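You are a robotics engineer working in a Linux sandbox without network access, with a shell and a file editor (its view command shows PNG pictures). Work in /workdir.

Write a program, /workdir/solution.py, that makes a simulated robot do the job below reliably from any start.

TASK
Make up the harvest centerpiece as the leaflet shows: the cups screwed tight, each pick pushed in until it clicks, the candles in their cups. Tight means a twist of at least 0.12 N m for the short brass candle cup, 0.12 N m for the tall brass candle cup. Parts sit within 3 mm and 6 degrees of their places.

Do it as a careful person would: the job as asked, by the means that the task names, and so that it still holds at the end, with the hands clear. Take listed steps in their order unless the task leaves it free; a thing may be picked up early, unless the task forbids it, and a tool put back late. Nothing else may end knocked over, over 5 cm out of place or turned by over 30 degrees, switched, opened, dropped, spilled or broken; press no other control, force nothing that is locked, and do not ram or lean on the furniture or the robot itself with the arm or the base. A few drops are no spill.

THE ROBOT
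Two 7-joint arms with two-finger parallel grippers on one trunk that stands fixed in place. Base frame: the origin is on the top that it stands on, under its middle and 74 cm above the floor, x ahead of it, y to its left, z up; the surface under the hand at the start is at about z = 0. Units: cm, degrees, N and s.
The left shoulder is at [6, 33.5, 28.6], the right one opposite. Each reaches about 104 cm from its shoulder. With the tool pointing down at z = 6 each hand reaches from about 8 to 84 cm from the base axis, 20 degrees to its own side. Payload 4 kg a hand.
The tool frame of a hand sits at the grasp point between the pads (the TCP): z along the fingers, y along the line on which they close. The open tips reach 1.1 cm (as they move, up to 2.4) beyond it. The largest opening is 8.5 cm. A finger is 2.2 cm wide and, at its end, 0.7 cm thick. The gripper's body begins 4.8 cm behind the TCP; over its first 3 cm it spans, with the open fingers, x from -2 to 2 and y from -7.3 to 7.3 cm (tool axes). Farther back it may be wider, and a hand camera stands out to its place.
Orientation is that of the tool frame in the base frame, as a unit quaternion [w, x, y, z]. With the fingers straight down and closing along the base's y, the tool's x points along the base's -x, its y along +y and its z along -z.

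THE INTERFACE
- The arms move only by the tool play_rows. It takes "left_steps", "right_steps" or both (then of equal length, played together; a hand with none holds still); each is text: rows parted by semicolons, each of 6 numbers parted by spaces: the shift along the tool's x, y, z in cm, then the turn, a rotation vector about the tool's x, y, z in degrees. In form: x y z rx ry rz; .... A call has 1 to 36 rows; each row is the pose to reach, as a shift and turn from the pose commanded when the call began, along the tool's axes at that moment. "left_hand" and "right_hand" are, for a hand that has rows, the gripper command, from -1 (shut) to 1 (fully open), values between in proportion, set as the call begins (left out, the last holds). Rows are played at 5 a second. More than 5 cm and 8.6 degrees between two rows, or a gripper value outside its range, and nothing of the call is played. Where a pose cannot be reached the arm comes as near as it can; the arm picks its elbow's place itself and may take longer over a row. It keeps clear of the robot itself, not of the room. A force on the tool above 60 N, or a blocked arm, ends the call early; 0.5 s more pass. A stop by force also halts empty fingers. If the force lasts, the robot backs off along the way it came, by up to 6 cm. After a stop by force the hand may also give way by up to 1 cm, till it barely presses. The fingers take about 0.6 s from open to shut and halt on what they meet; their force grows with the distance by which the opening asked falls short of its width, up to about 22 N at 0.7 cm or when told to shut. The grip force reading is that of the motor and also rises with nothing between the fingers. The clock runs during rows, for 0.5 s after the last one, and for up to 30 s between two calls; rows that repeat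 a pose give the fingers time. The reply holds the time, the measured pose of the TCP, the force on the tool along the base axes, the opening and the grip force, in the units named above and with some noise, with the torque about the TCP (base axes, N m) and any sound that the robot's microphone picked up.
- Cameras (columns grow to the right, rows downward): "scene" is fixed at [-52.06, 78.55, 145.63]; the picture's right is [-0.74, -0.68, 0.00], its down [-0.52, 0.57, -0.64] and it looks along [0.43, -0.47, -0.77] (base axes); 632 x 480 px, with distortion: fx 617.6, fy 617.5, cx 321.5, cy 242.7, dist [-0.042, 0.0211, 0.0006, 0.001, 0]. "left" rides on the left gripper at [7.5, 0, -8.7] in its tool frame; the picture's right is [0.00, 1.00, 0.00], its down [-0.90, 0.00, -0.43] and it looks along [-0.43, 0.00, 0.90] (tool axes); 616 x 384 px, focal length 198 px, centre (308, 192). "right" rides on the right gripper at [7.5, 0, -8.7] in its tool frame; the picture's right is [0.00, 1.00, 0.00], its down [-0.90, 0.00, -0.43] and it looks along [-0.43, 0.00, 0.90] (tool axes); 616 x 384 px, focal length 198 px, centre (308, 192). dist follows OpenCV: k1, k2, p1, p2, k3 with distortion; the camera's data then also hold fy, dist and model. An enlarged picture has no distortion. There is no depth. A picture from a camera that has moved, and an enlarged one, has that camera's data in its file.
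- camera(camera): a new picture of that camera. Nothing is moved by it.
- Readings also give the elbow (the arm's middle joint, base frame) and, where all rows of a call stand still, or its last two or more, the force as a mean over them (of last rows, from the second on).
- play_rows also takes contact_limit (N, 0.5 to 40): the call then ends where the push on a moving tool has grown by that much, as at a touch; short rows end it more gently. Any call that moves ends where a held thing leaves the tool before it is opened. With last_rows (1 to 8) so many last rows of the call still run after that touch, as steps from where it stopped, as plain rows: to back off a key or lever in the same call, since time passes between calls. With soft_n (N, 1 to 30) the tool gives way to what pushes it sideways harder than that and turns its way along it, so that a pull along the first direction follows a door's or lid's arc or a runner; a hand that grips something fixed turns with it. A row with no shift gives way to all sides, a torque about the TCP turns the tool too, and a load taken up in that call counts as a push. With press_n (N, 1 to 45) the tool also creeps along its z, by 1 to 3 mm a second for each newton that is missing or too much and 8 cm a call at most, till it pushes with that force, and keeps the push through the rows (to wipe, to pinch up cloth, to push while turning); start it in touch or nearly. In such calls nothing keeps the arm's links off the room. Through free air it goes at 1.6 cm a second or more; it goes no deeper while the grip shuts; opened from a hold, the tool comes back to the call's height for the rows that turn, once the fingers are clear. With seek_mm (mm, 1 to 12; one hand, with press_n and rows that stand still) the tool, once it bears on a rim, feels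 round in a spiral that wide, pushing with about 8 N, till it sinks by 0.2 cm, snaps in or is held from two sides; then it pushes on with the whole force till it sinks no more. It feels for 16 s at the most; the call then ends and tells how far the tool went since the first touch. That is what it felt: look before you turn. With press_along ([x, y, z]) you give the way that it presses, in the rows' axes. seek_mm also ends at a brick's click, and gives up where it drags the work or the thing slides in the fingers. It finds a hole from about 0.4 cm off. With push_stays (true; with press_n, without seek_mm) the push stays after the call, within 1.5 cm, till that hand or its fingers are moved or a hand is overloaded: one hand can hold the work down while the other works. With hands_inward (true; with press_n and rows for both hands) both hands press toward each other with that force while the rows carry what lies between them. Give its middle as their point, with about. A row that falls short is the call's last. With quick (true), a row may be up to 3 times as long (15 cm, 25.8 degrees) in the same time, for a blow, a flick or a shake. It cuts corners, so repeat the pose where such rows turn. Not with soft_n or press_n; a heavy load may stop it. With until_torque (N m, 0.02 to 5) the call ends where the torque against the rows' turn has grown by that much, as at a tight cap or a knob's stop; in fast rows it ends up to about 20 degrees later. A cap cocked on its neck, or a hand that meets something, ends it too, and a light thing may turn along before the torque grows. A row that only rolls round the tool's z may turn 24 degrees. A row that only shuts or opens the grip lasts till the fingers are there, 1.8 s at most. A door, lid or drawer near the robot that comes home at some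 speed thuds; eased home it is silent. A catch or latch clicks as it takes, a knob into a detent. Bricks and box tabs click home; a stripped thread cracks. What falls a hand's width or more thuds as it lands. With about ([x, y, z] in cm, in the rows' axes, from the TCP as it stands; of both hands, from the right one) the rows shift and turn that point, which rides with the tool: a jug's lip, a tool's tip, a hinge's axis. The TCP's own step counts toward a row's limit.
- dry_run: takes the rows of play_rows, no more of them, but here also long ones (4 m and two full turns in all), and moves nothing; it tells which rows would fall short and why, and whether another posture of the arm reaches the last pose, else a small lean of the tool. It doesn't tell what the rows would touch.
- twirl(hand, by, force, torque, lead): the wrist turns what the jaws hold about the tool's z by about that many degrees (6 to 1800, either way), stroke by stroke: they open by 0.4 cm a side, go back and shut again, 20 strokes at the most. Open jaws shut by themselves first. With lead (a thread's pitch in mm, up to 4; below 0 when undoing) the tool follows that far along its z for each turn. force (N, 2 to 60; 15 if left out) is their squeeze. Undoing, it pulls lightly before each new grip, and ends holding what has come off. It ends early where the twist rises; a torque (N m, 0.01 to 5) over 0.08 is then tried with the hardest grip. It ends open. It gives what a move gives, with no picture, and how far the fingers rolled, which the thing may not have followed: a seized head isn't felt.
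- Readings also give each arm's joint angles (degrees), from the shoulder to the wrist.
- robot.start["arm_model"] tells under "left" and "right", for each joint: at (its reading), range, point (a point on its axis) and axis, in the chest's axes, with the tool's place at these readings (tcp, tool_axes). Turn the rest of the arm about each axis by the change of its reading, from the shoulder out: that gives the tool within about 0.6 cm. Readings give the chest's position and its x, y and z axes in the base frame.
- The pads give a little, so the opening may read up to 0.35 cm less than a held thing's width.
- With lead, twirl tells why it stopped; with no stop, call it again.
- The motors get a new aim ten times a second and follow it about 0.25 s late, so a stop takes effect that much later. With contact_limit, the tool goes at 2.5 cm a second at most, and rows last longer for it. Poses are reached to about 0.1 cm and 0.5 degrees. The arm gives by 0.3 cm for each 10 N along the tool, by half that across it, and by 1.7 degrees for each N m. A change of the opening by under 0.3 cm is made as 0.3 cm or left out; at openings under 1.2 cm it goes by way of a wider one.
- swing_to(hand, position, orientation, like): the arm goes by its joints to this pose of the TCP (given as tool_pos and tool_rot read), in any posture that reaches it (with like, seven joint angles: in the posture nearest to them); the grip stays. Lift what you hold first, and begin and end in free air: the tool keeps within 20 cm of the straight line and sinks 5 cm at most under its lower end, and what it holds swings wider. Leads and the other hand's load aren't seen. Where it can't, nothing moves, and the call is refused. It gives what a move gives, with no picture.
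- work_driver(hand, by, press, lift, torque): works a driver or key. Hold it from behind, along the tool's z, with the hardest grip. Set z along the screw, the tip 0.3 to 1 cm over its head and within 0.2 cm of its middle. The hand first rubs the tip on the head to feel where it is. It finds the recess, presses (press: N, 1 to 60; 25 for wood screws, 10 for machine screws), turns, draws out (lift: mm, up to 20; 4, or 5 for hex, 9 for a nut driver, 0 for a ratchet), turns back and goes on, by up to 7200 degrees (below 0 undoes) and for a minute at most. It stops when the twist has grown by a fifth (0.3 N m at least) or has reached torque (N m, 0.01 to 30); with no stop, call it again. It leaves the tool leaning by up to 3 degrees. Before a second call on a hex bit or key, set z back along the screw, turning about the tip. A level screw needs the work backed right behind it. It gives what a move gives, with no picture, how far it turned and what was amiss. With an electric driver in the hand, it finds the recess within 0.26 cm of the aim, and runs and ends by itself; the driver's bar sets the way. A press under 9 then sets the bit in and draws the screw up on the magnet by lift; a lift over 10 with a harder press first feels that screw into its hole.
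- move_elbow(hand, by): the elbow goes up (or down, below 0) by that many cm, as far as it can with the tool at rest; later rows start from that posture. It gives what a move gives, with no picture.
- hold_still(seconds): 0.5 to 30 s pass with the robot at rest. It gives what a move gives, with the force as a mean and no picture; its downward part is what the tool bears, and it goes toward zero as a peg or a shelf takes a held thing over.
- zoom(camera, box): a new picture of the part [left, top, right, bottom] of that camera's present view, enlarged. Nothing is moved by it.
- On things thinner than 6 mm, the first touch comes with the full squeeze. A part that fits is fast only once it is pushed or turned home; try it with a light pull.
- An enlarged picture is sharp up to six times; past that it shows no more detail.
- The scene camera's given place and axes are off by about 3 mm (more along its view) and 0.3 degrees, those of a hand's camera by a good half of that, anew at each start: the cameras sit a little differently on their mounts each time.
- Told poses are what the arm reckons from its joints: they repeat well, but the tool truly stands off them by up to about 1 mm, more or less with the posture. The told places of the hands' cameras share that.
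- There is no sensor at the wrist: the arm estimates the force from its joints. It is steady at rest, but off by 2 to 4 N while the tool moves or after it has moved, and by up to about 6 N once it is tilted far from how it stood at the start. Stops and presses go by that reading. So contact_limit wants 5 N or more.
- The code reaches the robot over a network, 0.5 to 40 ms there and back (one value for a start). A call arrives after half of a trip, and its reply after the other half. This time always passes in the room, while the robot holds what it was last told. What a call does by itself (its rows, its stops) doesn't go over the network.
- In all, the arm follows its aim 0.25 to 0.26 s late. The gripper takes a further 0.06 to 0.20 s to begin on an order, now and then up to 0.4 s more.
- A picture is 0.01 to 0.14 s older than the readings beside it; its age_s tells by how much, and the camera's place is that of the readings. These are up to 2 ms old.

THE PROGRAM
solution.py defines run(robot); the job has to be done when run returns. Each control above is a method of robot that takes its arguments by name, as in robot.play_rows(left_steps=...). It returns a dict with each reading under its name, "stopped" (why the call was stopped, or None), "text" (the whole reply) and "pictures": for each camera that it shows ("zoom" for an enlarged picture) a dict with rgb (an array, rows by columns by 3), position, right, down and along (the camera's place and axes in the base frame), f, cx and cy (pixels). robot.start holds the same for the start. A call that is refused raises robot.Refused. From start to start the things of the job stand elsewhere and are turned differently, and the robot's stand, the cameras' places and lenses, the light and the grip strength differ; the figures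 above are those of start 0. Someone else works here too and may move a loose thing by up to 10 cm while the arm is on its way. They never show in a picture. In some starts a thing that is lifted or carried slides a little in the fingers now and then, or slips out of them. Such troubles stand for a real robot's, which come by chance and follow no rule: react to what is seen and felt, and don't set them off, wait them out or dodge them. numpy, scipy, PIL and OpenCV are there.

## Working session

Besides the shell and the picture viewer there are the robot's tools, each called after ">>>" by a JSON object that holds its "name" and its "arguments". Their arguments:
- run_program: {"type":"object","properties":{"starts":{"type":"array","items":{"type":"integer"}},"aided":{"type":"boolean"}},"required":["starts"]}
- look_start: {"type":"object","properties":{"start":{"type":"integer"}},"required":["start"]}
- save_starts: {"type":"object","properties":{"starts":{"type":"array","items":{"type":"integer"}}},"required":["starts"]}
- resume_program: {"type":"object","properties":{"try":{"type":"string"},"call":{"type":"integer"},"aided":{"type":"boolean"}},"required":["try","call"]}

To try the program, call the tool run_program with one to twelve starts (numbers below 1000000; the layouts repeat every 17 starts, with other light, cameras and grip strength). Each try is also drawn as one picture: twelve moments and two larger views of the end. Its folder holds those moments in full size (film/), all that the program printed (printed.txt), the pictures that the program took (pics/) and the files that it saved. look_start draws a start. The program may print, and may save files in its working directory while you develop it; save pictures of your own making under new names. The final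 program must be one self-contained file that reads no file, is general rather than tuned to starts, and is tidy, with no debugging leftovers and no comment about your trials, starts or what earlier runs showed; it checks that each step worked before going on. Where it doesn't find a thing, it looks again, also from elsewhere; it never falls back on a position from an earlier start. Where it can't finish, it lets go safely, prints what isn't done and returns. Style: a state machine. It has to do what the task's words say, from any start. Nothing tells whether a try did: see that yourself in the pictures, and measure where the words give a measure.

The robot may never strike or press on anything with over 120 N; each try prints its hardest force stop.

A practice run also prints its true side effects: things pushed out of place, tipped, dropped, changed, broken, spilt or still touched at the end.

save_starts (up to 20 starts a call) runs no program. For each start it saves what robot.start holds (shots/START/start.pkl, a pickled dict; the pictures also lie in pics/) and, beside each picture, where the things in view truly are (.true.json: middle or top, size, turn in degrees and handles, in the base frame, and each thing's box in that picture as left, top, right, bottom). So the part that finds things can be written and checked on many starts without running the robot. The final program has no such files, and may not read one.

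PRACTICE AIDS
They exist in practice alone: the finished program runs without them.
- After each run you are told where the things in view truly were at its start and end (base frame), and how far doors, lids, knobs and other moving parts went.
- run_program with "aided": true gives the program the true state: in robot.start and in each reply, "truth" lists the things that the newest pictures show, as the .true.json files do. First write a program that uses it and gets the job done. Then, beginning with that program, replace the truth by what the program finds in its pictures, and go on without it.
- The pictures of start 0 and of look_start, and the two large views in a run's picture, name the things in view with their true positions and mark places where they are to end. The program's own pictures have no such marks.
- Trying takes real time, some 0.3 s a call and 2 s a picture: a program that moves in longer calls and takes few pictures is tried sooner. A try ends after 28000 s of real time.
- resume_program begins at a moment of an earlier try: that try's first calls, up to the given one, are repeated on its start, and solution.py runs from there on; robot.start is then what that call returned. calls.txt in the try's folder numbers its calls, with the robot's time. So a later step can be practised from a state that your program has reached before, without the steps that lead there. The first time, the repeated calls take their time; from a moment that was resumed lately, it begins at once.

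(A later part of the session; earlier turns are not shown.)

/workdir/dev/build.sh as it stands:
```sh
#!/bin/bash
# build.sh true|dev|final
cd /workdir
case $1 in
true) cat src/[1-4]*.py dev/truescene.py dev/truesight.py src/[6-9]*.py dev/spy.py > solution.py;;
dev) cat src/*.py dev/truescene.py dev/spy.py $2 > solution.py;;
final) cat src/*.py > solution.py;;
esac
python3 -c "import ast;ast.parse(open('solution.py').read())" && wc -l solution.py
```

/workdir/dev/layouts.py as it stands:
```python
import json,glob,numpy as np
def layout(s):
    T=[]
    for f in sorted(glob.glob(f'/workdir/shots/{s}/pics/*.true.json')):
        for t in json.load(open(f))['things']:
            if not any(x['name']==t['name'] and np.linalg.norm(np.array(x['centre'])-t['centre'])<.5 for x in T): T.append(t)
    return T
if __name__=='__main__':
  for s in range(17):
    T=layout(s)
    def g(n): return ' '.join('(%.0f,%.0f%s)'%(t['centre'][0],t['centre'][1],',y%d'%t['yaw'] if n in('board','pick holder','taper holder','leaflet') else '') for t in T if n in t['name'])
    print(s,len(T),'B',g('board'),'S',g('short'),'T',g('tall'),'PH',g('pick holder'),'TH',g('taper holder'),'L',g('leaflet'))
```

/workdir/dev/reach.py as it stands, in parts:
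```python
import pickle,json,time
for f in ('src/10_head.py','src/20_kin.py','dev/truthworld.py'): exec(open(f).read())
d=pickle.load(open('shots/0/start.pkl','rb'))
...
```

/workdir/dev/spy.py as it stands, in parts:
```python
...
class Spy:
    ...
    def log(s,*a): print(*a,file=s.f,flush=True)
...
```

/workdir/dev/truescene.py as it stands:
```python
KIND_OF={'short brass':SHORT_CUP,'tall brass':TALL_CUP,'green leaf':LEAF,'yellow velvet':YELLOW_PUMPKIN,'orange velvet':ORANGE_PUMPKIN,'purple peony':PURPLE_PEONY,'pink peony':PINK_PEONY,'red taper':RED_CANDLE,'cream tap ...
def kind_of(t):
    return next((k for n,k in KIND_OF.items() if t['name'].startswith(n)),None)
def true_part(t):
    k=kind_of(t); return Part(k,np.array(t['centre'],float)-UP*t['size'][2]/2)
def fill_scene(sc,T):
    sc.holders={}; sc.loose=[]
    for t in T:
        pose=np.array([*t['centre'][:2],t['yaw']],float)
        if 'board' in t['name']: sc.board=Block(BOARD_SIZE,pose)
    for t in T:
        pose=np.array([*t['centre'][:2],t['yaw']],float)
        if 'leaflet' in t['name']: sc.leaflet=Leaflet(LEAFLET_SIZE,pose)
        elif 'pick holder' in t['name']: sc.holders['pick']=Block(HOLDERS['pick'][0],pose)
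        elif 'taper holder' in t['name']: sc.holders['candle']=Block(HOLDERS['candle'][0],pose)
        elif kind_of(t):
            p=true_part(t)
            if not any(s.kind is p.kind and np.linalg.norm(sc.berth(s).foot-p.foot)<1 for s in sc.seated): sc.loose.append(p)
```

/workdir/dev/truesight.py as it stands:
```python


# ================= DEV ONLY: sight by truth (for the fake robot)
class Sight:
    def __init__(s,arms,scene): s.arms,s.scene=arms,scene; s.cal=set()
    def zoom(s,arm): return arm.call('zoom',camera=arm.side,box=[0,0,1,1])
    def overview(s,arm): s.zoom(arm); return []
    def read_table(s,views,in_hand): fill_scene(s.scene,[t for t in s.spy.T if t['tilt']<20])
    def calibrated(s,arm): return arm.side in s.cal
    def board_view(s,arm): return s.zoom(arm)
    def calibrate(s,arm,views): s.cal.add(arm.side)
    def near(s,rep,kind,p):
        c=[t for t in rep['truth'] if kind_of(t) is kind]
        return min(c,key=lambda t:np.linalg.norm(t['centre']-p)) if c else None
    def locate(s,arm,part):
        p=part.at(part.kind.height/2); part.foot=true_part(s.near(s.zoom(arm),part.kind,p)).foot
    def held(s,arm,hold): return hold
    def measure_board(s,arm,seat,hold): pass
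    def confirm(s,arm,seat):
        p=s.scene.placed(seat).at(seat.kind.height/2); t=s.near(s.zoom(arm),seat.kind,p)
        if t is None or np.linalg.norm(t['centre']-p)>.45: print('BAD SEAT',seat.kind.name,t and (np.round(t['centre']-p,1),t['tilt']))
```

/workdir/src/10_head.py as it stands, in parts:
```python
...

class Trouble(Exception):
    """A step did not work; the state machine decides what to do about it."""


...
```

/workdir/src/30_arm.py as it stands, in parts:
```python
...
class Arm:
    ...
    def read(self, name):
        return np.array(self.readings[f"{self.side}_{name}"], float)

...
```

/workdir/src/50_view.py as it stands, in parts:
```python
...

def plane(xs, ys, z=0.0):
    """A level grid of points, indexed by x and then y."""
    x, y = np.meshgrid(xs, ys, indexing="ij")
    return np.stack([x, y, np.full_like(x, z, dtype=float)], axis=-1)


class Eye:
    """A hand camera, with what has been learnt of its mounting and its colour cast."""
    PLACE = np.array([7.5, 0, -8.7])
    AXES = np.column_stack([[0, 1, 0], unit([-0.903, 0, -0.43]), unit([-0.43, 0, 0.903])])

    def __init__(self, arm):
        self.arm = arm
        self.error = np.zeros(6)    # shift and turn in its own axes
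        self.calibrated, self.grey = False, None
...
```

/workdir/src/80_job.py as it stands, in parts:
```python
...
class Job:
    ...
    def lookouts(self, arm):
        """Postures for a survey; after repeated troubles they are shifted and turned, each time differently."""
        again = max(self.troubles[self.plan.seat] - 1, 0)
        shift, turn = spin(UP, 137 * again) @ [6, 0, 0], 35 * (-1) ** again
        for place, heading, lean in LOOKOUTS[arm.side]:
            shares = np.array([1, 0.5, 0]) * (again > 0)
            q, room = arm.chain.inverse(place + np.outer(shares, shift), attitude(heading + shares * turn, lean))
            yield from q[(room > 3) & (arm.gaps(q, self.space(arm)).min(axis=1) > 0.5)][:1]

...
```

```bash
cd /workdir && sed -i 's/(arm.gaps(q, self.space(arm)).min(axis=1) > 0.5)/(arm.gaps(q, self.space(arm)) > 0.5)/' src/80_job.py && (OMP_NUM_THREADS=1 timeout 550 python3 dev/fake.py 0 1 2 3 4 5 6 7 8 > /tmp/f1.txt 2>&1 & OMP_NUM_THREADS=1 timeout 550 python3 dev/fake.py 9 10 11 12 13 14 15 16 > /tmp/f2.txt 2>&1; wait; cat /tmp/f1.txt /tmp/f2.txt | cut -c1-200 | tail -70)
```

```text
start 0 calls 54 cpu 1 troubles 0
Traceback (most recent call last):
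  File "/workdir/dev/fake.py", line 61, in <module>
    rb=Fake(n); print('start',n,end=' '); run(rb); print('  sim time %.0f'%rb.t,flush=True)
                                          ~~~^^^^
  File "/workdir/dev/spy.py", line 89, in run
    try: job.run()
         ~~~~~~~^^
  File "/workdir/src/80_job.py", line 48, in run
    state = getattr(self, state.name.lower())()
  File "/workdir/src/80_job.py", line 173, in choose
    self.plan, self.surveyed = self.planner.choose(seats), False
                               ~~~~~~~~~~~~~~~~~~~^^^^^^^
  File "/workdir/src/60_plan.py", line 181, in choose
    best = cheapest([best] + [self.roundabout(part, seat) for part, seat in pairs
                              ~~~~~~~~~~~~~~~^^^^^^^^^^^^
  File "/workdir/src/60_plan.py", line 162, in roundabout
    for berth in self.rests(part.kind, part.foot, part) if takes else ():
                 ~~~~~~~~~~^^^^^^^^^^^^^^^^^^^^^^^^^^^^
  File "/workdir/src/60_plan.py", line 148, in rests
    return self.table_spots(near, without) if kind.family == "cup" else self.scene.free_slots(kind.family)
           ~~~~~~~~~~~~~~~~^^^^^^^^^^^^^^^
  File "/workdir/src/60_plan.py", line 135, in table_spots
    grid = plane(np.arange(8, 40, 2.0), np.arange(-22, 23, 2.0)).reshape(-1, 3)
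           ^^^^^
NameError: name 'plane' is not defined. Did you mean: 'Plan'?
start 9 calls 78 cpu 2 troubles 0
Traceback (most recent call last):
  File "/workdir/dev/fake.py", line 61, in <module>
    rb=Fake(n); print('start',n,end=' '); run(rb); print('  sim time %.0f'%rb.t,flush=True)
                                          ~~~^^^^
  File "/workdir/dev/spy.py", line 89, in run
    try: job.run()
         ~~~~~~~^^
  File "/workdir/src/80_job.py", line 48, in run
    state = getattr(self, state.name.lower())()
  File "/workdir/src/80_job.py", line 173, in choose
    self.plan, self.surveyed = self.planner.choose(seats), False
                               ~~~~~~~~~~~~~~~~~~~^^^^^^^
  File "/workdir/src/60_plan.py", line 181, in choose
    best = cheapest([best] + [self.roundabout(part, seat) for part, seat in pairs
                              ~~~~~~~~~~~~~~~^^^^^^^^^^^^
  File "/workdir/src/60_plan.py", line 162, in roundabout
    for berth in self.rests(part.kind, part.foot, part) if takes else ():
                 ~~~~~~~~~~^^^^^^^^^^^^^^^^^^^^^^^^^^^^
  File "/workdir/src/60_plan.py", line 148, in rests
    return self.table_spots(near, without) if kind.family == "cup" else self.scene.free_slots(kind.family)
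           ~~~~~~~~~~~~~~~~^^^^^^^^^^^^^^^
  File "/workdir/src/60_plan.py", line 135, in table_spots
    grid = plane(np.arange(8, 40, 2.0), np.arange(-22, 23, 2.0)).reshape(-1, 3)
           ^^^^^
NameError: name 'plane' is not defined. Did you mean: 'Plan'?
```

```bash
cd /workdir && python3 - <<'EOF'
s=open('src/50_view.py').read()
a=s.index('def plane('); b=s.index('class Eye:')
p=s[a:b]; open('src/50_view.py','w').write(s[:a]+s[b:])
h=open('src/10_head.py').read(); open('src/10_head.py','w').write(h.replace('class Trouble(',p+'class Trouble('))
EOF
(OMP_NUM_THREADS=1 timeout 550 python3 dev/fake.py 0 1 2 3 4 5 6 7 8 > /tmp/f1.txt 2>&1 & OMP_NUM_THREADS=1 timeout 550 python3 dev/fake.py 9 10 11 12 13 14 15 16 > /tmp/f2.txt 2>&1; wait; cat /tmp/f1.txt /tmp/f2.txt | cut -c1-200 | tail -70)
```

```text
start 0 the centerpiece is done
calls 306 cpu 15 troubles 0
  sim time 871
start 1 the centerpiece is done
calls 375 cpu 24 troubles 0
  sim time 968
start 2 the centerpiece is done
calls 338 cpu 14 troubles 0
  sim time 914
start 3 the centerpiece is done
calls 338 cpu 14 troubles 0
  sim time 934
start 4 the centerpiece is done
calls 358 cpu 16 troubles 0
  sim time 958
start 5 the centerpiece is done
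calls 356 cpu 14 troubles 0
  sim time 970
start 6 the centerpiece is done
calls 352 cpu 13 troubles 0
  sim time 930
start 7 the centerpiece is done
calls 354 cpu 14 troubles 0
  sim time 935
start 8 the centerpiece is done
calls 319 cpu 11 troubles 0
  sim time 882
start 9 the centerpiece is done
calls 335 cpu 14 troubles 0
  sim time 906
start 10 the centerpiece is done
calls 349 cpu 20 troubles 0
  sim time 919
start 11 the centerpiece is done
calls 352 cpu 25 troubles 0
  sim time 945
start 12 the centerpiece is done
calls 330 cpu 14 troubles 0
  sim time 903
start 13 the centerpiece is done
calls 380 cpu 20 troubles 0
  sim time 977
start 14 the centerpiece is done
calls 353 cpu 15 troubles 0
  sim time 942
start 15 the centerpiece is done
calls 328 cpu 13 troubles 0
  sim time 902
start 16 the centerpiece is done
calls 337 cpu 13 troubles 0
  sim time 922
```

```bash
cd /workdir && dev/build.sh dev
```

```text
1859 solution.py
```

>>> {"name": "run_program", "arguments": {"starts": [0,21,25,26], "aided": true}}

```text
start 0: the program ran to its end; ended at 1994 s after 710 calls; force stops 0; side effects: none; picture: runs/018_start0/film.png
truly, at the start (base frame, cm): centerpiece board middle [22.5, -1.6, 1.9], turned -79.0 degrees; cream taper candle middle [30.7, -30.2, 7.4], turned -97.0 degrees; red taper candle middle [30.0, -35.8, 7.4], turned -97.0 degrees; cream taper candle middle [31.5, -24.7, 7.4], turned -97.0 degrees; short brass candle cup middle [2.0, -21.3, 2.1], turned -67.0 degrees; tall brass candle cup middle [22.0, -31.8, 3.3], turned -92.0 degrees; short brass candle cup middle [17.1, -25.1, 2.1], turned -107.0 degrees; orange velvet pumpkin pick middle [30.1, 28.7, 4.3], turned -82.0 degrees; pink peony pick middle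 [22.5, 34.4, 4.0], turned -82.0 degrees; yellow velvet pumpkin pick middle [29.2, 35.4, 4.3], turned -82.0 degrees; purple peony pick middle [23.4, 27.7, 4.0], turned -82.0 degrees; green leaf pick middle [35.9, 36.4, 5.2], turned -82.0 degrees; green leaf pick middle [36.9, 29.6, 5.2], turned -82.0 degrees; centerpiece leaflet middle [48.9, -4.8, 13.3], turned -84.0 degrees; pick holder middle [29.7, 32.0, 1.4], turned -82.0 degrees; taper holder middle [30.7, -30.2, 1.3], turned -97.0 degrees
truly, at the end (base frame, cm): centerpiece board middle [22.5, -1.3, 1.9], turned -79.0 degrees; cream taper candle middle [21.8, 10.1, 13.2], turned -86.0 degrees; red taper candle middle [24.7, -0.9, 14.8], turned -98.0 degrees; cream taper candle middle [27.0, -12.7, 12.4], turned -107.0 degrees; short brass candle cup middle [22.4, 10.9, 5.1], turned 24.0 degrees; tall brass candle cup middle [24.6, -0.9, 6.3], turned -68.0 degrees; short brass candle cup middle [26.9, -12.7, 5.1], turned -97.0 degrees; orange velvet pumpkin pick middle [17.1, 11.9, 4.5], turned -62.0 degrees; pink peony pick middle [18.8, 2.7, 4.2], turned -62.0 degrees; yellow velvet pumpkin pick middle [20.6, -6.5, 4.5], turned 99.0 degrees; purple peony pick middle [22.4, -15.6, 4.2], turned -32.0 degrees; green leaf pick middle [26.3, -6.7, 5.4], turned 78.0 degrees; green leaf pick middle [36.9, 29.7, 5.2], turned -82.0 degrees
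no leaf pick is seen within reach
no leaf pick is seen within reach
no leaf pick is seen within reach
no leaf pick is seen within reach
no leaf pick is seen within reach
no leaf pick is seen within reach
no leaf pick is seen within reach
no leaf pick is seen within reach
no leaf pick is seen within reach
no red candle is seen within reach
no short cup is seen within reach
no short cup is seen within reach
no short cup is seen within reach
no short cup is seen within reach
no short cup is seen within reach
no short cup is seen within reach
no short cup is seen within reach
no short cup is seen within reach
no short cup is seen within reach
not done: short cup, leaf pick
calls 710 cpu 521 troubles 19

start 21: the program ran to its end; ended at 2323 s after 823 calls; force stops 0; side effects: none; picture: runs/018_start21/film.png
truly, at the start (base frame, cm): centerpiece board middle [23.0, 19.6, 1.9], turned -79.0 degrees; cream taper candle middle [23.9, -15.1, 7.4], turned -65.0 degrees; red taper candle middle [26.3, -20.1, 7.4], turned -65.0 degrees; cream taper candle middle [21.5, -10.0, 7.4], turned -65.0 degrees; short brass candle cup middle [10.0, -2.1, 2.1], turned -103.0 degrees; tall brass candle cup middle [8.4, -18.3, 3.3], turned -95.0 degrees; short brass candle cup middle [4.6, -11.2, 2.1], turned -81.0 degrees; orange velvet pumpkin pick middle [24.9, 45.8, 4.3], turned -98.0 degrees; pink peony pick middle [19.1, 53.5, 4.0], turned -98.0 degrees; yellow velvet pumpkin pick middle [25.9, 52.6, 4.3], turned -98.0 degrees; purple peony pick middle [18.2, 46.8, 4.0], turned -98.0 degrees; green leaf pick middle [32.6, 51.6, 5.2], turned -98.0 degrees; green leaf pick middle [31.6, 44.9, 5.2], turned -98.0 degrees; centerpiece leaflet middle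 [51.3, 9.9, 13.3], turned -79.0 degrees; pick holder middle [25.4, 49.2, 1.4], turned -98.0 degrees; taper holder middle [23.9, -15.1, 1.3], turned -65.0 degrees
truly, at the end (base frame, cm): centerpiece board middle [23.0, 19.7, 1.9], turned -79.0 degrees; cream taper candle middle [22.9, 32.0, 12.4], turned -125.0 degrees; red taper candle middle [25.1, 20.1, 14.8], turned -25.0 degrees; cream taper candle middle [27.5, 8.3, 12.4], turned -44.0 degrees; short brass candle cup middle [22.8, 31.9, 5.1], turned -81.0 degrees; tall brass candle cup middle [25.1, 20.2, 6.3], turned -14.0 degrees; short brass candle cup middle [27.5, 8.4, 5.1], turned -40.0 degrees; orange velvet pumpkin pick middle [17.5, 32.9, 4.5], turned -38.0 degrees; pink peony pick middle [19.3, 23.8, 4.2], turned 10.0 degrees; yellow velvet pumpkin pick middle [21.2, 14.6, 4.5], turned -98.0 degrees; purple peony pick middle [23.0, 5.5, 4.2], turned 1.0 degrees; green leaf pick middle [26.8, 14.4, 5.4], turned 161.0 degrees; green leaf pick middle [24.5, 26.2, 5.4], turned -159.0 degrees
the pink peony does not go in
the pink peony does not go in
the pink peony does not go in
the pink peony needs a new grip
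no short cup is seen within reach
no short cup is seen within reach
no short cup is seen within reach
no short cup is seen within reach
no short cup is seen within reach
no short cup is seen within reach
no short cup is seen within reach
no short cup is seen within reach
no short cup is seen within reach
no short cup is seen within reach
no short cup is seen within reach
no short cup is seen within reach
no short cup is seen within reach
no short cup is seen within reach
no short cup is seen within reach
no short cup is seen within reach
no short cup is seen within reach
no short cup is seen within reach
not done: short cup, short cup
calls 822 cpu 558 troubles 22

start 25: the program ran to its end; ended at 2246 s after 804 calls; force stops 0; side effects: none; picture: runs/018_start25/film.png
truly, at the start (base frame, cm): centerpiece board middle [23.9, 14.9, 1.9], turned -104.0 degrees; cream taper candle middle [30.8, -17.8, 7.4], turned -68.0 degrees; red taper candle middle [32.9, -23.0, 7.4], turned -68.0 degrees; cream taper candle middle [28.8, -12.6, 7.4], turned -68.0 degrees; short brass candle cup middle [15.6, -8.8, 2.1], turned -75.0 degrees; tall brass candle cup middle [21.3, -12.9, 3.3], turned -114.0 degrees; short brass candle cup middle [5.9, -10.5, 2.1], turned -105.0 degrees; orange velvet pumpkin pick middle [27.3, 44.6, 4.3], turned -73.0 degrees; pink peony pick middle [18.9, 49.2, 4.0], turned -73.0 degrees; yellow velvet pumpkin pick middle [25.4, 51.1, 4.3], turned -73.0 degrees; purple peony pick middle [20.8, 42.7, 4.0], turned -73.0 degrees; green leaf pick middle [31.9, 53.1, 5.2], turned -73.0 degrees; green leaf pick middle [33.8, 46.6, 5.2], turned -73.0 degrees; centerpiece leaflet middle [52.8, 10.0, 13.3], turned -86.0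 degrees; taper holder middle [30.8, -17.8, 1.3], turned -68.0 degrees; pick holder middle [26.4, 47.9, 1.4], turned -73.0 degrees
truly, at the end (base frame, cm): centerpiece board middle [23.9, 14.8, 1.9], turned -104.0 degrees; cream taper candle middle [23.1, 2.6, 12.4], turned -68.0 degrees; red taper candle middle [26.1, 14.3, 14.8], turned -58.0 degrees; cream taper candle middle [29.0, 25.9, 12.4], turned -18.0 degrees; short brass candle cup middle [23.1, 2.6, 5.1], turned -13.0 degrees; tall brass candle cup middle [26.0, 14.3, 6.3], turned -112.0 degrees; short brass candle cup middle [29.0, 25.9, 5.1], turned -16.0 degrees; orange velvet pumpkin pick middle [24.6, 29.1, 4.5], turned -133.0 degrees; pink peony pick middle [22.4, 20.0, 4.2], turned -13.0 degrees; yellow velvet pumpkin pick middle [20.0, 10.9, 4.5], turned -144.0 degrees; purple peony pick middle [17.7, 1.9, 4.2], turned -13.0 degrees; green leaf pick middle [28.0, 20.0, 5.4], turned -163.0 degrees; green leaf pick middle [25.0, 8.3, 5.4], turned -144.0 degrees
the short cup is no longer where it was
the cream candle is no longer where it was
the cream candle is not quite where it seemed to be
the cream candle is not quite where it seemed to be
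no red candle is seen within reach
no red candle is seen within reach
no short cup is seen within reach
no short cup is seen within reach
no short cup is seen within reach
no short cup is seen within reach
no short cup is seen within reach
no short cup is seen within reach
no short cup is seen within reach
no short cup is seen within reach
no short cup is seen within reach
no short cup is seen within reach
no short cup is seen within reach
no short cup is seen within reach
no short cup is seen within reach
no short cup is seen within reach
no short cup is seen within reach
no short cup is seen within reach
no short cup is seen within reach
not done: short cup, short cup
calls 804 cpu 580 troubles 23

start 26: the program ran to its end; ended at 2110 s after 734 calls; force stops 0; side effects: none; picture: runs/018_start26/film.png
truly, at the start (base frame, cm): centerpiece board middle [23.2, 18.3, 1.9], turned -81.0 degrees; cream taper candle middle [23.4, -13.8, 7.4], turned -70.0 degrees; red taper candle middle [25.3, -19.0, 7.4], turned -70.0 degrees; cream taper candle middle [21.5, -8.5, 7.4], turned -70.0 degrees; short brass candle cup middle [10.8, 7.3, 2.1], turned -70.0 degrees; tall brass candle cup middle [4.3, -8.6, 3.3], turned -104.0 degrees; short brass candle cup middle [11.9, -12.5, 2.1], turned -105.0 degrees; orange velvet pumpkin pick middle [27.0, 48.8, 4.3], turned -97.0 degrees; pink peony pick middle [21.1, 56.4, 4.0], turned -97.0 degrees; yellow velvet pumpkin pick middle [27.9, 55.5, 4.3], turned -97.0 degrees; purple peony pick middle [20.3, 49.6, 4.0], turned -97.0 degrees; green leaf pick middle [34.6, 54.7, 5.2], turned -97.0 degrees; green leaf pick middle [33.8, 47.9, 5.2], turned -97.0 degrees; centerpiece leaflet middle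 [50.3, 10.2, 13.3], turned -75.0 degrees; pick holder middle [27.4, 52.1, 1.4], turned -97.0 degrees; taper holder middle [23.4, -13.8, 1.3], turned -70.0 degrees
truly, at the end (base frame, cm): centerpiece board middle [23.3, 18.3, 1.9], turned -81.0 degrees; cream taper candle middle [23.5, 30.5, 12.4], turned -131.0 degrees; red taper candle middle [25.4, 18.6, 14.8], turned -40.0 degrees; cream taper candle middle [27.3, 6.8, 12.4], turned -50.0 degrees; short brass candle cup middle [23.5, 30.5, 5.1], turned -82.0 degrees; tall brass candle cup middle [25.4, 18.7, 6.3], turned 12.0 degrees; short brass candle cup middle [27.3, 6.8, 5.1], turned -33.0 degrees; orange velvet pumpkin pick middle [18.3, 31.7, 4.5], turned -51.0 degrees; pink peony pick middle [19.7, 22.5, 4.2], turned -128.0 degrees; yellow velvet pumpkin pick middle [21.2, 13.2, 4.5], turned -128.0 degrees; purple peony pick middle [22.7, 4.0, 4.2], turned 63.0 degrees; green leaf pick middle [26.9, 12.8, 5.4], turned 154.0 degrees; green leaf pick middle [25.0, 24.7, 5.4], turned -158.0 degrees
no short cup is seen within reach
no short cup is seen within reach
no short cup is seen within reach
no short cup is seen within reach
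no short cup is seen within reach
no short cup is seen within reach
no short cup is seen within reach
no short cup is seen within reach
no short cup is seen within reach
no short cup is seen within reach
no short cup is seen within reach
no short cup is seen within reach
no short cup is seen within reach
no short cup is seen within reach
no short cup is seen within reach
no short cup is seen within reach
no short cup is seen within reach
no short cup is seen within reach
not done: short cup, short cup
calls 734 cpu 531 troubles 18
```

```bash
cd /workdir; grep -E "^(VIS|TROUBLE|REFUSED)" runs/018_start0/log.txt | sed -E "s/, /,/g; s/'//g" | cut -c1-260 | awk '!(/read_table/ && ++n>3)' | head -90
```

```text
VIS read_table [0.0,0.1,0.43] 0 [(purple peony,[23.35,28.03,4.0]),(yellow pumpkin,[28.94,35.85,4.25]),(orange pumpkin,[30.06,29.15,4.25]),(pink peony,[22.23,34.73,4.0]),(leaf pick,[36.77,30.27,5.2]),(leaf pick,[35.65,36.97,5.2]),(short cup,[2.18,-20.92,2.1]),(
VIS calibrate right [-0.06,0.09,-0.1]  [] t=1.2
VIS calibrate left [-0.04,-0.0,-0.12]  [] t=1.2
VIS locate short cup ([-0.03,0.02,0.0],0,0.0)  [[0.51,0.58]] t=0.2
VIS held short cup ([0.0,-0.01,0.06],0,1.1) was ([0.03,-0.05,0.04],0,0.2) dfoot [-0.01,0.04,-0.02]  [[0.66,0.44],[0.66,0.45]] t=0.5
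VIS held short cup ([-0.03,0.08,0.0],1,0.0) was ([-0.01,0.11,0.01],1,0.2) dfoot [0.02,-0.04,0.01]  [[0.59,0.44],[0.59,0.43]] t=0.5
VIS measure_board 1 [0.07,0.02,-0.28] was [-0.04,-0.0,-0.12] [[0.62,0.55]] t=0.3
VIS confirm short cup ([0.07,-0.06,0.0],0,0.0)  [[0.54,0.55]] t=0.3
VIS locate short cup ([0.07,0.04,0.0],0,0.0)  [[0.51,0.48]] t=0.2
VIS held short cup ([-0.01,0.01,-0.02],0,0.9) was ([0.02,0.03,-0.02],0,0.2) dfoot [-0.0,-0.02,-0.0]  [[0.53,0.48],[0.53,0.48]] t=0.4
VIS held short cup ([-0.01,-0.07,0.01],1,0.3) was ([0.02,-0.06,-0.02],1,0.1) dfoot [0.04,-0.01,-0.02]  [[0.52,0.44],[0.53,0.44]] t=0.6
VIS measure_board 0 [-0.01,0.0,-0.21] was [0.17,0.02,-0.28] [[0.54,0.55]] t=0.3
VIS confirm short cup ([-0.1,-0.2,0.0],0,0.0)  [[0.53,0.59]] t=0.3
VIS locate tall cup ([-0.06,-0.1,0.0],0,0.0)  [[0.52,0.56]] t=0.2
VIS held tall cup ([-0.0,0.01,0.02],0,0.6) was ([0.0,0.01,-0.03],0,0.1) dfoot [-0.03,0.02,-0.05]  [[0.53,0.47],[0.53,0.47]] t=0.4
VIS held tall cup ([-0.04,0.03,0.03],1,0.3) was ([-0.02,0.0,0.01],1,0.2) dfoot [0.02,0.03,-0.02]  [[0.57,0.43],[0.57,0.43]] t=0.5
VIS measure_board 2 [-0.03,-0.02,-0.36] was [-0.11,-0.2,-0.21] [[0.59,0.57]] t=0.3
VIS confirm tall cup ([0.03,-0.11,0.0],0,0.0)  [[0.47,0.44]] t=0.2
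VIS locate leaf pick ([-0.02,-0.06,0.0],0,0.0)  [[0.58,0.54]] t=0.2
VIS held leaf pick ([0.05,-0.02,-0.08],0,0.7) was ([-0.02,0.03,0.02],0,0.2) dfoot [-0.09,-0.04,0.13]  [[0.59,0.39],[0.61,0.41]] t=0.4
VIS held leaf pick ([0.02,-0.03,-0.21],1,0.4) was ([-0.01,-0.06,-0.12],1,0.1) dfoot [0.01,0.06,0.09]  [[0.6,0.37],[0.54,0.4]] t=0.4
VIS measure_board 4 [-0.03,0.04,-0.26] was [-0.03,-0.02,-0.36] [[0.52,0.43]] t=0.4
VIS confirm leaf pick ([-0.06,-0.05,-0.0],0,0.0)  [[0.63,0.46]] t=0.2
TROUBLE no leaf pick is seen within reach
VIS read_table [-0.03,0.04,-0.26] 4 [(purple peony,[23.35,27.53,4.0]),(leaf pick,[36.77,29.77,5.2]),(yellow pumpkin,[28.94,35.35,4.25]),(pink peony,[22.23,34.23,4.0]),(orange pumpkin,[30.06,28.65,4.25]),(cream candle,[-3.24,12.06,3.79],[0.08,0.99,0.07]),(cream
TROUBLE no leaf pick is seen within reach
VIS read_table [-0.03,0.04,-0.26] 4 [(purple peony,[23.35,27.53,4.0]),(yellow pumpkin,[28.94,35.35,4.25]),(pink peony,[22.23,34.23,4.0]),(leaf pick,[36.77,29.77,5.2]),(cream candle,[30.5,-29.5,7.4]),(cream candle,[31.25,-23.95,7.4]),(orange pumpkin,[30.06,28.6
TROUBLE no leaf pick is seen within reach
TROUBLE no leaf pick is seen within reach
TROUBLE no leaf pick is seen within reach
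TROUBLE no leaf pick is seen within reach
TROUBLE no leaf pick is seen within reach
TROUBLE no leaf pick is seen within reach
TROUBLE no leaf pick is seen within reach
VIS locate orange pumpkin ([0.1,0.0,-0.05],0,0.0)  [[0.52,0.49]] t=0.2
VIS held orange pumpkin ([0.13,0.0,-0.15],0,0.3) was ([0.07,0.02,-0.01],0,0.1) dfoot [0.02,-0.02,0.14]  [[0.71,0.41],[0.71,0.41]] t=0.5
VIS held orange pumpkin ([0.15,-0.01,-0.17],1,0.1) was ([0.1,-0.02,-0.18],1,0.2) dfoot [-0.04,0.01,0.01]  [[0.64,0.42],[0.64,0.42]] t=0.5
VIS measure_board 6 [-0.12,0.06,-0.35] was [-0.03,0.04,-0.26] [[0.45,0.47]] t=0.4
VIS confirm orange pumpkin ([-0.06,0.0,-0.05],0,0.0)  [[0.5,0.47]] t=0.2
VIS locate yellow pumpkin ([0.04,0.0,-0.05],0,0.0)  [[0.5,0.54]] t=0.1
VIS held yellow pumpkin ([0.13,-0.01,-0.13],1,0.1) was ([0.11,-0.03,-0.02],1,0.1) dfoot [0.01,0.02,0.11]  [[0.66,0.45],[0.66,0.44]] t=0.5
VIS held yellow pumpkin ([-0.04,-0.05,-0.1],1,0.6) was ([-0.07,0.04,-0.17],1,0.1) dfoot [-0.04,-0.13,-0.05]  [[0.59,0.51],[0.59,0.51]] t=0.6
VIS measure_board 5 [-0.02,0.11,-0.38] was [-0.12,0.06,-0.35] [[0.49,0.39]] t=0.4
VIS confirm yellow pumpkin ([-0.0,0.07,-0.05],0,0.0)  [[0.52,0.54]] t=0.2
VIS locate pink peony ([0.05,-0.06,0.0],0,0.0)  [[0.74,0.6]] t=0.1
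VIS held pink peony ([0.07,-0.14,-0.1],1,0.3) was ([0.04,-0.15,0.02],1,0.2) dfoot [0.0,0.0,0.13]  [[0.67,0.38],[0.68,0.39]] t=0.6
VIS held pink peony ([0.06,0.0,-0.13],1,0.7) was ([0.07,0.02,-0.14],1,0.2) dfoot [0.03,-0.03,-0.03]  [[0.61,0.39],[0.6,0.43]] t=0.6
VIS measure_board 7 [-0.02,0.08,-0.18] was [-0.02,0.11,-0.38] [[0.51,0.44]] t=0.5
VIS confirm pink peony ([0.05,0.07,0.0],0,0.0)  [[0.61,0.61]] t=0.1
VIS locate purple peony ([-0.01,0.0,0.0],0,0.0)  [[0.78,0.74]] t=0.2
VIS held purple peony ([0.01,-0.1,-0.21],0,0.2) was ([-0.02,-0.09,-0.07],0,0.1) dfoot [0.01,-0.01,0.15]  [[0.61,0.45],[0.62,0.44]] t=0.6
VIS held purple peony ([0.11,-0.09,-0.25],0,0.3) was ([0.08,-0.04,-0.2],0,0.1) dfoot [0.01,-0.06,0.05]  [[0.58,0.45],[0.59,0.46]] t=0.6
VIS measure_board 8 [0.04,0.12,-0.42] was [-0.02,0.08,-0.18] [[0.46,0.35]] t=0.2
VIS confirm purple peony ([-0.04,0.04,0.0],0,0.0)  [[0.69,0.67]] t=0.1
VIS locate cream candle ([-0.09,0.07,0.0],0,0.0)  [[0.4,0.51]] t=0.2
VIS held cream candle ([0.09,0.0,-0.22],1,0.6) was ([-0.04,0.03,-0.04],1,0.3) dfoot [-0.09,-0.14,0.2]  [[0.41,0.29],[0.36,0.33]] t=0.3
VIS held cream candle ([0.09,0.03,-0.25],0,0.2) was ([0.06,0.04,-0.3],0,0.1) dfoot [-0.02,-0.02,-0.05]  [[0.53,0.37],[0.48,0.39]] t=0.3
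VIS measure_board 11 [0.04,-0.05,-0.2] was [0.04,0.02,-0.42] [[0.43,0.26]] t=0.2
VIS confirm cream candle ([-0.05,-0.03,0.0],0,0.0)  [[0.55,0.67]] t=0.2
VIS locate cream candle ([-0.06,0.11,0.0],0,0.0)  [[0.37,0.61]] t=0.2
VIS held cream candle ([-0.78,0.04,-0.98],1,9.8) was ([-0.03,0.03,0.04],1,0.1) dfoot [-0.34,-0.08,0.98]  [[0.37,0.32],[0.37,0.43]] t=0.4
VIS held cream candle ([-0.91,-0.0,-0.89],10,0.5) was ([-0.95,0.02,-0.89],10,0.3) dfoot [-0.01,-0.04,-0.01]  [[0.55,0.41],[0.35,0.2]] t=0.4
VIS measure_board 9 [-0.05,-0.04,-0.17] was [0.04,-0.05,-0.2] [[0.45,0.29]] t=0.3
VIS confirm cream candle ([0.56,0.76,-0.8],8,0.0)  [[0.57,0.52]] t=0.2
TROUBLE no red candle is seen within reach
TROUBLE no short cup is seen within reach
TROUBLE no short cup is seen within reach
TROUBLE no short cup is seen within reach
TROUBLE no short cup is seen within reach
TROUBLE no short cup is seen within reach
TROUBLE no short cup is seen within reach
TROUBLE no short cup is seen within reach
TROUBLE no short cup is seen within reach
TROUBLE no short cup is seen within reach
VIS locate red candle ([-0.1,0.04,0.0],0,0.0)  [[0.6,0.76]] t=0.2
VIS held red candle ([0.15,0.07,-0.15],0,0.4) was ([-0.07,0.07,0.04],0,0.1) dfoot [-0.19,-0.05,0.26]  [[0.56,0.49],[0.54,0.53]] t=0.3
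VIS held red candle ([0.2,0.06,-0.23],0,0.4) was ([0.14,0.04,-0.17],0,0.4) dfoot [0.06,0.03,0.05]  [[0.56,0.48],[0.59,0.46]] t=0.3
VIS measure_board 10 [0.02,-0.02,-0.18] was [-0.05,-0.04,-0.17] [[0.41,0.29]] t=0.3
VIS confirm red candle ([-0.02,-0.0,0.0],0,0.0)  [[0.57,0.71]] t=0.2
```

```bash
cd /workdir && cat > dev/vs.sh <<'EOF'
#!/bin/bash
# vs.sh run [grep pattern] : vision lines with the call number before them
awk '{ if ($1 ~ /^[0-9]+$/) n=$1; else print n, $0 }' /workdir/runs/$1/log.txt | sed -E "s/, /,/g; s/'//g; s/ VIS//; s/ t=[0-9.]+//; s/-0\.0([],])/0\1/g; s/0\.0([],)])/0\1/g; s/([[,-])0\./\1./g" | grep -E "${2:-.}" | cut -c1-${3:-200}
EOF
chmod +x dev/vs.sh; dev/vs.sh 018_start21 'peony|measure_board 7|TROUBLE the|candle' | grep -v read_table; echo; dev/vs.sh 018_start25 'candle|TROUBLE the|FAILED' 330 | head -24
```

```text
286 locate purple peony ([.07,.19,0],0,0)  [[.71,.66]]
292 held purple peony ([.28,.04,-.23],1,.7) was ([.16,.07,-.02],1,.1) dfoot [-.05,-.04,.25]  [[.66,.49],[.67,.5]]
297 held purple peony ([.31,-.05,-.32],1,1.4) was ([.28,.04,-.29],1,.3) dfoot [-.02,-.17,.04]  [[.63,.52],[.64,.52]]
305 confirm purple peony ([-.13,.02,0],0,0)  [[.68,.6]]
310 locate pink peony ([-.03,.13,0],0,0)  [[.71,.48]]
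317 held pink peony ([.38,.01,-.29],1,.4) was ([-.07,-.01,-.01],1,.3) dfoot [-.23,.02,.5]  [[.67,.39],[.68,.4]]
325 held pink peony ([.35,.03,-.36],1,.3) was ([.35,.01,-.35],1,.2) dfoot [.02,.01,0]  [[.6,.38],[.6,.37]]
326 measure_board 7 [-.08,.1,.1] was [-.06,.09,.04] [[.47,.38]]
332 TROUBLE the pink peony does not go in
337 held pink peony ([.51,.14,-.36],5,.7) was ([.5,.03,-.68],5,.4) dfoot [-.17,.14,-.27]  [[.51,.35],[.53,.36]]
338 measure_board 7 [-.1,.11,.26] was [-.08,.1,.1] [[.46,.37]]
342 TROUBLE the pink peony does not go in
347 held pink peony ([.39,.14,-.34],3,.5) was ([.33,.19,-.75],3,.3) dfoot [-.28,-.06,-.3]  [[.51,.35],[.53,.32]]
348 measure_board 7 [-.1,.11,.14] was [-.1,.11,.26] [[.46,.37]]
352 TROUBLE the pink peony does not go in
353 TROUBLE the pink peony needs a new grip
361 held pink peony ([.39,.11,-.29],3,.5) was ([.43,.1,-.63],3,.4) dfoot [-.14,.02,-.33]  [[.56,.31],[.57,.33]]
369 locate pink peony ([.04,.01,0],0,0)  [[.69,.51]]
374 locate pink peony ([.06,.02,0],0,0)  [[.73,.64]]
380 held pink peony ([.19,.03,-.28],2,.9) was ([.02,.06,-.04],2,.1) dfoot [-.07,-.08,.29]  [[.63,.35],[.66,.36]]
384 held pink peony ([.2,0,-.28],1,1.5) was ([.17,.08,-.28],1,.2) dfoot [-.01,-.17,.01]  [[.59,.37],[.6,.36]]
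385 measure_board 7 [-.09,.1,.37] was [-.1,.11,.14] [[.5,.35]]
393 confirm pink peony ([-.06,.06,0],0,0)  [[.6,.57]]
401 locate cream candle ([-.09,.01,0],0,0)  [[.26,.59]]
407 held cream candle ([.01,.06,-.16],1,.5) was ([-.07,.04,-.06],1,0) dfoot [-.09,-.04,.12]  [[.41,.33],[.3,.31]]
411 held cream candle ([0,-.04,-.1],0,.3) was ([.03,-.03,-.08],0,.1) dfoot [0,-.02,.02]  [[.51,.28],[.5,.36]]
418 confirm cream candle ([-.04,.06,0],0,0)  [[.5,.65]]
423 locate red candle ([-.04,.04,0],0,0)  [[.55,.68]]
429 held red candle ([.2,0,-.27],0,.5) was ([-.08,-.03,-.02],0,.1) dfoot [-.21,-.01,.29]  [[.61,.55],[.62,.55]]
434 held red candle ([.27,.01,-.26],1,.2) was ([.25,.01,-.24],1,.3) dfoot [0,-.01,.02]  [[.63,.46],[.63,.45]]
441 confirm red candle ([-.02,.02,0],0,0)  [[.59,.52]]
447 locate cream candle ([-.09,-.12,0],0,0)  [[.37,.65]]
453 held cream candle ([.08,-.03,-.23],1,.8) was ([-.05,.05,-.05],1,0) dfoot [-.11,.01,.22]  [[.37,.35],[.3,.41]]
458 held cream candle ([.26,.01,-.17],0,.4) was ([.09,-.04,-.2],0,.2) dfoot [-.13,.06,.02]  [[.47,.31],[.35,.32]]
465 confirm cream candle ([-.17,-.01,0],0,0)  [[.47,.64]]

17 read_table [.1,.1,-.29] 0 [(purple peony,[21.0,42.25,4.0]),(yellow pumpkin,[25.5,50.75,4.25]),(leaf pick,[34.0,46.26,5.2]),(orange pumpkin,[27.5,44.25,4.25]),(leaf pick,[32.0,52.75,5.2]),(pink peony,[19.0,48.74,4.0]),(tall cup,[21.33,-12.79,3.3]),(short cup,[15.68,-8.77,2.1]),(short cup,[5.93,-10.39,2.1]),(cream candle,[-5.19
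69 locate FAILED the short cup is no longer where it was [[.28,0]]
69 TROUBLE the short cup is no longer where it was
87 read_table [.04,-.08,-.07] 1 [(purple peony,[21.0,42.25,4.0]),(yellow pumpkin,[25.5,50.75,4.25]),(orange pumpkin,[27.5,44.25,4.25]),(leaf pick,[34.0,46.26,5.2]),(leaf pick,[32.0,52.75,5.2]),(pink peony,[19.0,48.74,4.0]),(short cup,[-.77,-17.26,2.1]),(tall cup,[21.31,-12.83,3.3]),(cream candle,[-2.47,53.98,4.52],[-.08,.99,-.13
333 locate FAILED the cream candle is no longer where it was [[.14,0]]
333 TROUBLE the cream candle is no longer where it was
350 read_table [-.06,0,-.1] 9 [(cream candle,[30.5,-16.5,7.4]),(cream candle,[28.42,-11.3,7.4])]  []
356 locate cream candle ([-.07,-.13,0],0,0)  [[.27,.39]]
356 TROUBLE the cream candle is not quite where it seemed to be
361 locate cream candle ([-.11,-.12,0],0,0)  [[.26,.35]]
367 held cream candle ([-.11,-.03,-.1],0,.1) was ([-.16,.01,.04],0,.1) dfoot [-.04,-.05,.15]  [[.38,.23],[.37,.23]]
372 held cream candle ([-.01,-.05,-.17],0,.4) was ([-.04,-.03,-.15],0,.2) dfoot [.02,-.02,.01]  [[.49,.3],[.47,.31]]
379 confirm cream candle ([.07,-.01,0],0,0)  [[.48,.62]]
384 locate cream candle ([.05,-.02,0],0,0)  [[.32,.53]]
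384 TROUBLE the cream candle is not quite where it seemed to be
389 locate cream candle ([-.01,-.05,0],0,0)  [[.34,.52]]
396 held cream candle ([-.13,-.03,-.14],0,.6) was ([-.1,-.02,-.04],0,.1) dfoot [.04,.06,.1]  [[.41,.28],[.28,.29]]
400 held cream candle ([.02,-.04,-.21],1,.6) was ([-.09,-.08,-.15],1,.3) dfoot [-.06,.04,.06]  [[.49,.28],[.46,.42]]
407 confirm cream candle ([.05,0,0],0,0)  [[.48,.65]]
407 TROUBLE no red candle is seen within reach
422 TROUBLE no red candle is seen within reach
440 read_table [.01,.04,-.52] 11 [(red candle,[33.08,-22.7,7.4])]  []
447 locate red candle ([-.15,-.04,0],0,0)  [[.63,.69]]
453 held red candle ([.24,.03,-.4],0,.6) was ([-.11,.02,-.05],0,0) dfoot [-.21,-.01,.39]  [[.63,.54],[.63,.54]]
```

```bash
cd /workdir && cat dev/slides.py; OMP_NUM_THREADS=1 timeout 500 python3 dev/slides.py '01[4-8]*' 2>&1 | cut -c1-220 | head -60
```

```text
import sys,re,glob,numpy as np
for f in sorted(sum([glob.glob(f'/workdir/runs/{p}/log.txt') for p in sys.argv[1:]],[])):
    prev=None
    for l in open(f):
        m=re.search(r'HELD d=\[(.*)\] tilt (\d+)/(\d+)',l)
        if not m: prev=None; continue
        d=np.array(eval(m.group(1))); t=int(m.group(2))-int(m.group(3)); w=l.split()
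        if 'twirl' in l: prev=None; continue
        p=prev if prev is not None else (np.zeros(3),0)
        if (np.linalg.norm(d-p[0])>.25 and np.linalg.norm(d)>.2) or abs(t)>3 and abs(t-p[1])>2:
            print(f.split('/')[-2],w[0],w[2],w[3],d,m.group(2),m.group(3),re.findall(r' w ([\d.]+)',l),re.findall(r'F (\[.*?\])',l))
        prev=d,t
015_start1 245 click.lower play_rows [0.1  0.01 0.36] 0 0 ['3.44'] ['[0.7, 1.7, -0.9]']
015_start5 258 recover play_rows [ 3.22 -0.05  4.44] 0 0 ['5.62'] ['[0.7, -0.3, -2.3]']
015_start5 259 recover play_rows [6.66 0.05 9.39] 0 0 ['5.62'] ['[-0.3, -0.4, -2.2]']
016_start20 284 recover play_rows [ 2.69 -0.15  4.63] 1 1 ['5.76'] ['[-0.1, 0.1, -1.8]']
016_start20 285 recover play_rows [5.68 0.02 9.84] 0 0 ['5.76'] ['[0.4, 0.4, -0.3]']
016_start21 334 recover play_rows [2.99 0.04 4.44] 0 1 ['5.76'] ['[0.4, 0.5, -0.7]']
016_start21 335 recover play_rows [6.52 0.02 9.38] 0 1 ['5.76'] ['[0.2, 1.1, -0.6]']
016_start21 374 recover play_rows [ 3.02 -0.    4.45] 0 0 ['5.76'] ['[0.0, 0.8, 0.9]']
016_start21 375 recover play_rows [ 6.43 -0.04  9.34] 0 0 ['5.76'] ['[0.4, 1.2, 0.2]']
016_start21 413 recover play_rows [ 3.1  -0.04  4.42] 0 0 ['5.76'] ['[-0.1, 1.3, 0.8]']
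016_start21 414 recover play_rows [ 6.51 -0.05  9.37] 0 0 ['5.76'] ['[0.2, 0.9, 0.8]']
016_start21 454 recover play_rows [3.06 0.07 4.44] 1 1 ['5.76'] ['[2.2, 0.2, 1.7]']
016_start21 455 recover play_rows [6.45 0.14 9.4 ] 0 1 ['5.76'] ['[0.6, 0.7, -0.2]']
016_start23 88 release play_rows [ 0.26  0.08 -0.15] 0 0 ['4.36'] ['[0.9, 0.1, 1.2]']
016_start23 166 release play_rows [0.31 0.03 0.03] 0 0 ['4.29'] ['[-1.1, -1.3, 2.4]']
016_start23 263 recover play_rows [3.13 0.03 4.21] 0 1 ['5.63'] ['[-0.4, -0.3, -0.8]']
016_start23 264 recover play_rows [ 6.52 -0.04  9.19] 0 1 ['5.63'] ['[-0.2, 0.4, -1.9]']
016_start23 303 recover play_rows [2.91 0.11 4.57] 0 0 ['5.63'] ['[0.0, 1.8, -2.0]']
016_start23 304 recover play_rows [6.36 0.11 9.43] 0 0 ['5.63'] ['[-2.4, -0.2, 2.1]']
016_start23 340 recover play_rows [3.17 0.07 4.53] 0 0 ['5.63'] ['[-0.8, 1.6, 1.7]']
016_start23 341 recover play_rows [6.6  0.02 9.43] 0 0 ['5.63'] ['[0.0, 0.6, -1.7]']
016_start23 377 recover play_rows [3.3  0.03 4.45] 0 0 ['5.63'] ['[-1.3, 1.0, 0.2]']
016_start23 378 recover play_rows [6.72 0.06 9.39] 0 0 ['5.63'] ['[-0.7, 1.2, 0.0]']
016_start24 253 recover play_rows [ 0.14 -3.81  7.31] 66 14 ['5.6'] ['[-1.4, 1.2, 0.8]']
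016_start24 254 recover play_rows [ 2.3  -4.95 12.82] 66 14 ['5.6'] ['[-0.4, 1.1, 0.5]']
016_start25 163 carry.reach swing_to [0.18 0.06 0.46] 1 0 ['3.45'] ['[0.6, 0.5, -1.0]']
016_start25 217 recover play_rows [ -2.6  -14.19   8.26] 90 15 ['5.57'] ['[1.7, 0.5, 0.0]']
016_start25 218 recover play_rows [ -0.92 -15.61  13.97] 90 15 ['5.57'] ['[-0.9, -1.7, 0.0]']
016_start26 154 release play_rows [0.23 0.03 0.18] 0 1 ['4.24'] ['[-0.3, 0.8, 1.8]']
016_start26 173 carry.reach swing_to [ 0.03 -0.02  0.49] 1 0 ['3.43'] ['[1.3, 1.4, 0.0]']
016_start26 285 carry.reach swing_to [-0.14  0.06 -0.23] 1 0 ['4.16'] ['[0.0, -1.6, 0.2]']
016_start26 366 aim play_rows [0.27 0.07 0.19] 2 0 ['1.79'] ['[0.2, 0.1, 0.4]']
016_start26 373 release play_rows [-0.46  0.07  0.14] 1 1 ['3.28'] ['[1.4, 0.6, 0.4]']
018_start0 412 aim.measure_board zoom [ 0.08  0.01 -0.29] 0 0 [] []
018_start0 413 aim play_rows [-0.02  0.03 -0.26] 0 0 ['4.23'] ['[-1.4, 0.7, 0.0]']
018_start0 442 aim.measure_board zoom [ 0.04 -0.03 -0.26] 0 0 [] []
018_start0 462 carry.reach play_rows [-0.93 -0.05 -0.82] 1 10 ['1.8'] ['[0.7, -0.5, -1.5]']
018_start0 463 carry.reach swing_to [-1.   0.  -0.9] 4 9 ['1.8'] ['[-0.4, -1.1, -0.6]']
018_start0 464 carry.reach swing_to [-0.99  0.01 -0.82] 10 0 ['1.8'] ['[0.2, -1.9, 0.4]']
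018_start0 467 aim.measure_board zoom [-0.91  0.   -0.89] 10 1 [] []
018_start0 468 aim play_rows [-0.97 -0.04 -0.85] 10 0 ['1.8'] ['[0.1, -0.3, 1.5]']
018_start0 686 aim.measure_board zoom [ 0.12 -0.06 -0.28] 0 0 [] []
018_start0 687 aim play_rows [ 0.1  -0.03 -0.26] 0 0 ['1.8'] ['[0.2, -1.0, 1.3]']
018_start21 76 carry.reach play_rows [-0.28  0.06  0.31] 0 0 ['2.88'] ['[-2.0, -1.9, -2.0]']
018_start21 214 aim.measure_board zoom [ 0.11 -0.04 -0.24] 0 0 [] []
018_start21 215 aim play_rows [ 0.02  0.03 -0.26] 0 0 ['3.53'] ['[-1.0, -0.2, 0.6]']
018_start21 238 carry.reach play_rows [ 0.1  -0.01 -0.24] 0 0 ['4.16'] ['[0.6, 2.5, -0.2]']
018_start21 242 aim.measure_board zoom [ 0.13 -0.   -0.23] 1 0 [] []
018_start21 243 aim play_rows [ 0.14  0.05 -0.25] 0 0 ['4.16'] ['[1.5, -0.3, 1.0]']
018_start21 293 carry.reach play_rows [ 0.16 -0.04 -0.33] 1 1 ['4.19'] ['[0.1, -0.1, 0.0]']
018_start21 298 aim.measure_board zoom [ 0.15  0.05 -0.42] 1 1 [] []
018_start21 299 aim play_rows [ 0.14  0.09 -0.4 ] 1 0 ['4.19'] ['[0.1, 2.5, 1.4]']
018_start21 318 carry.reach play_rows [ 0.19 -0.09 -0.48] 1 0 ['4.25'] ['[0.8, 1.4, -0.6]']
018_start21 326 aim.measure_board zoom [ 0.09 -0.03 -0.5 ] 1 0 [] []
018_start21 327 aim play_rows [ 0.12 -0.12 -0.5 ] 1 0 ['4.25'] ['[-0.8, 0.0, 0.4]']
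018_start21 332 enter.press play_rows [ 0.07 -0.02 -0.88] 5 1 ['4.16'] ['[-0.2, 6.8, 7.6]']
018_start21 333 recover play_rows [ 0.04  0.01 -0.85] 4 0 ['4.16'] ['[-0.6, 0.6, 0.2]']
018_start21 338 aim.measure_board zoom [ 0.22 -0.14 -0.58] 5 1 [] []
018_start21 339 aim play_rows [ 0.2  -0.09 -0.62] 4 0 ['4.16'] ['[-1.1, 0.3, 1.5]']
018_start21 342 enter.press play_rows [-0.13 -0.16 -0.78] 3 1 ['4.16'] ['[2.3, -5.7, 10.9]']
```

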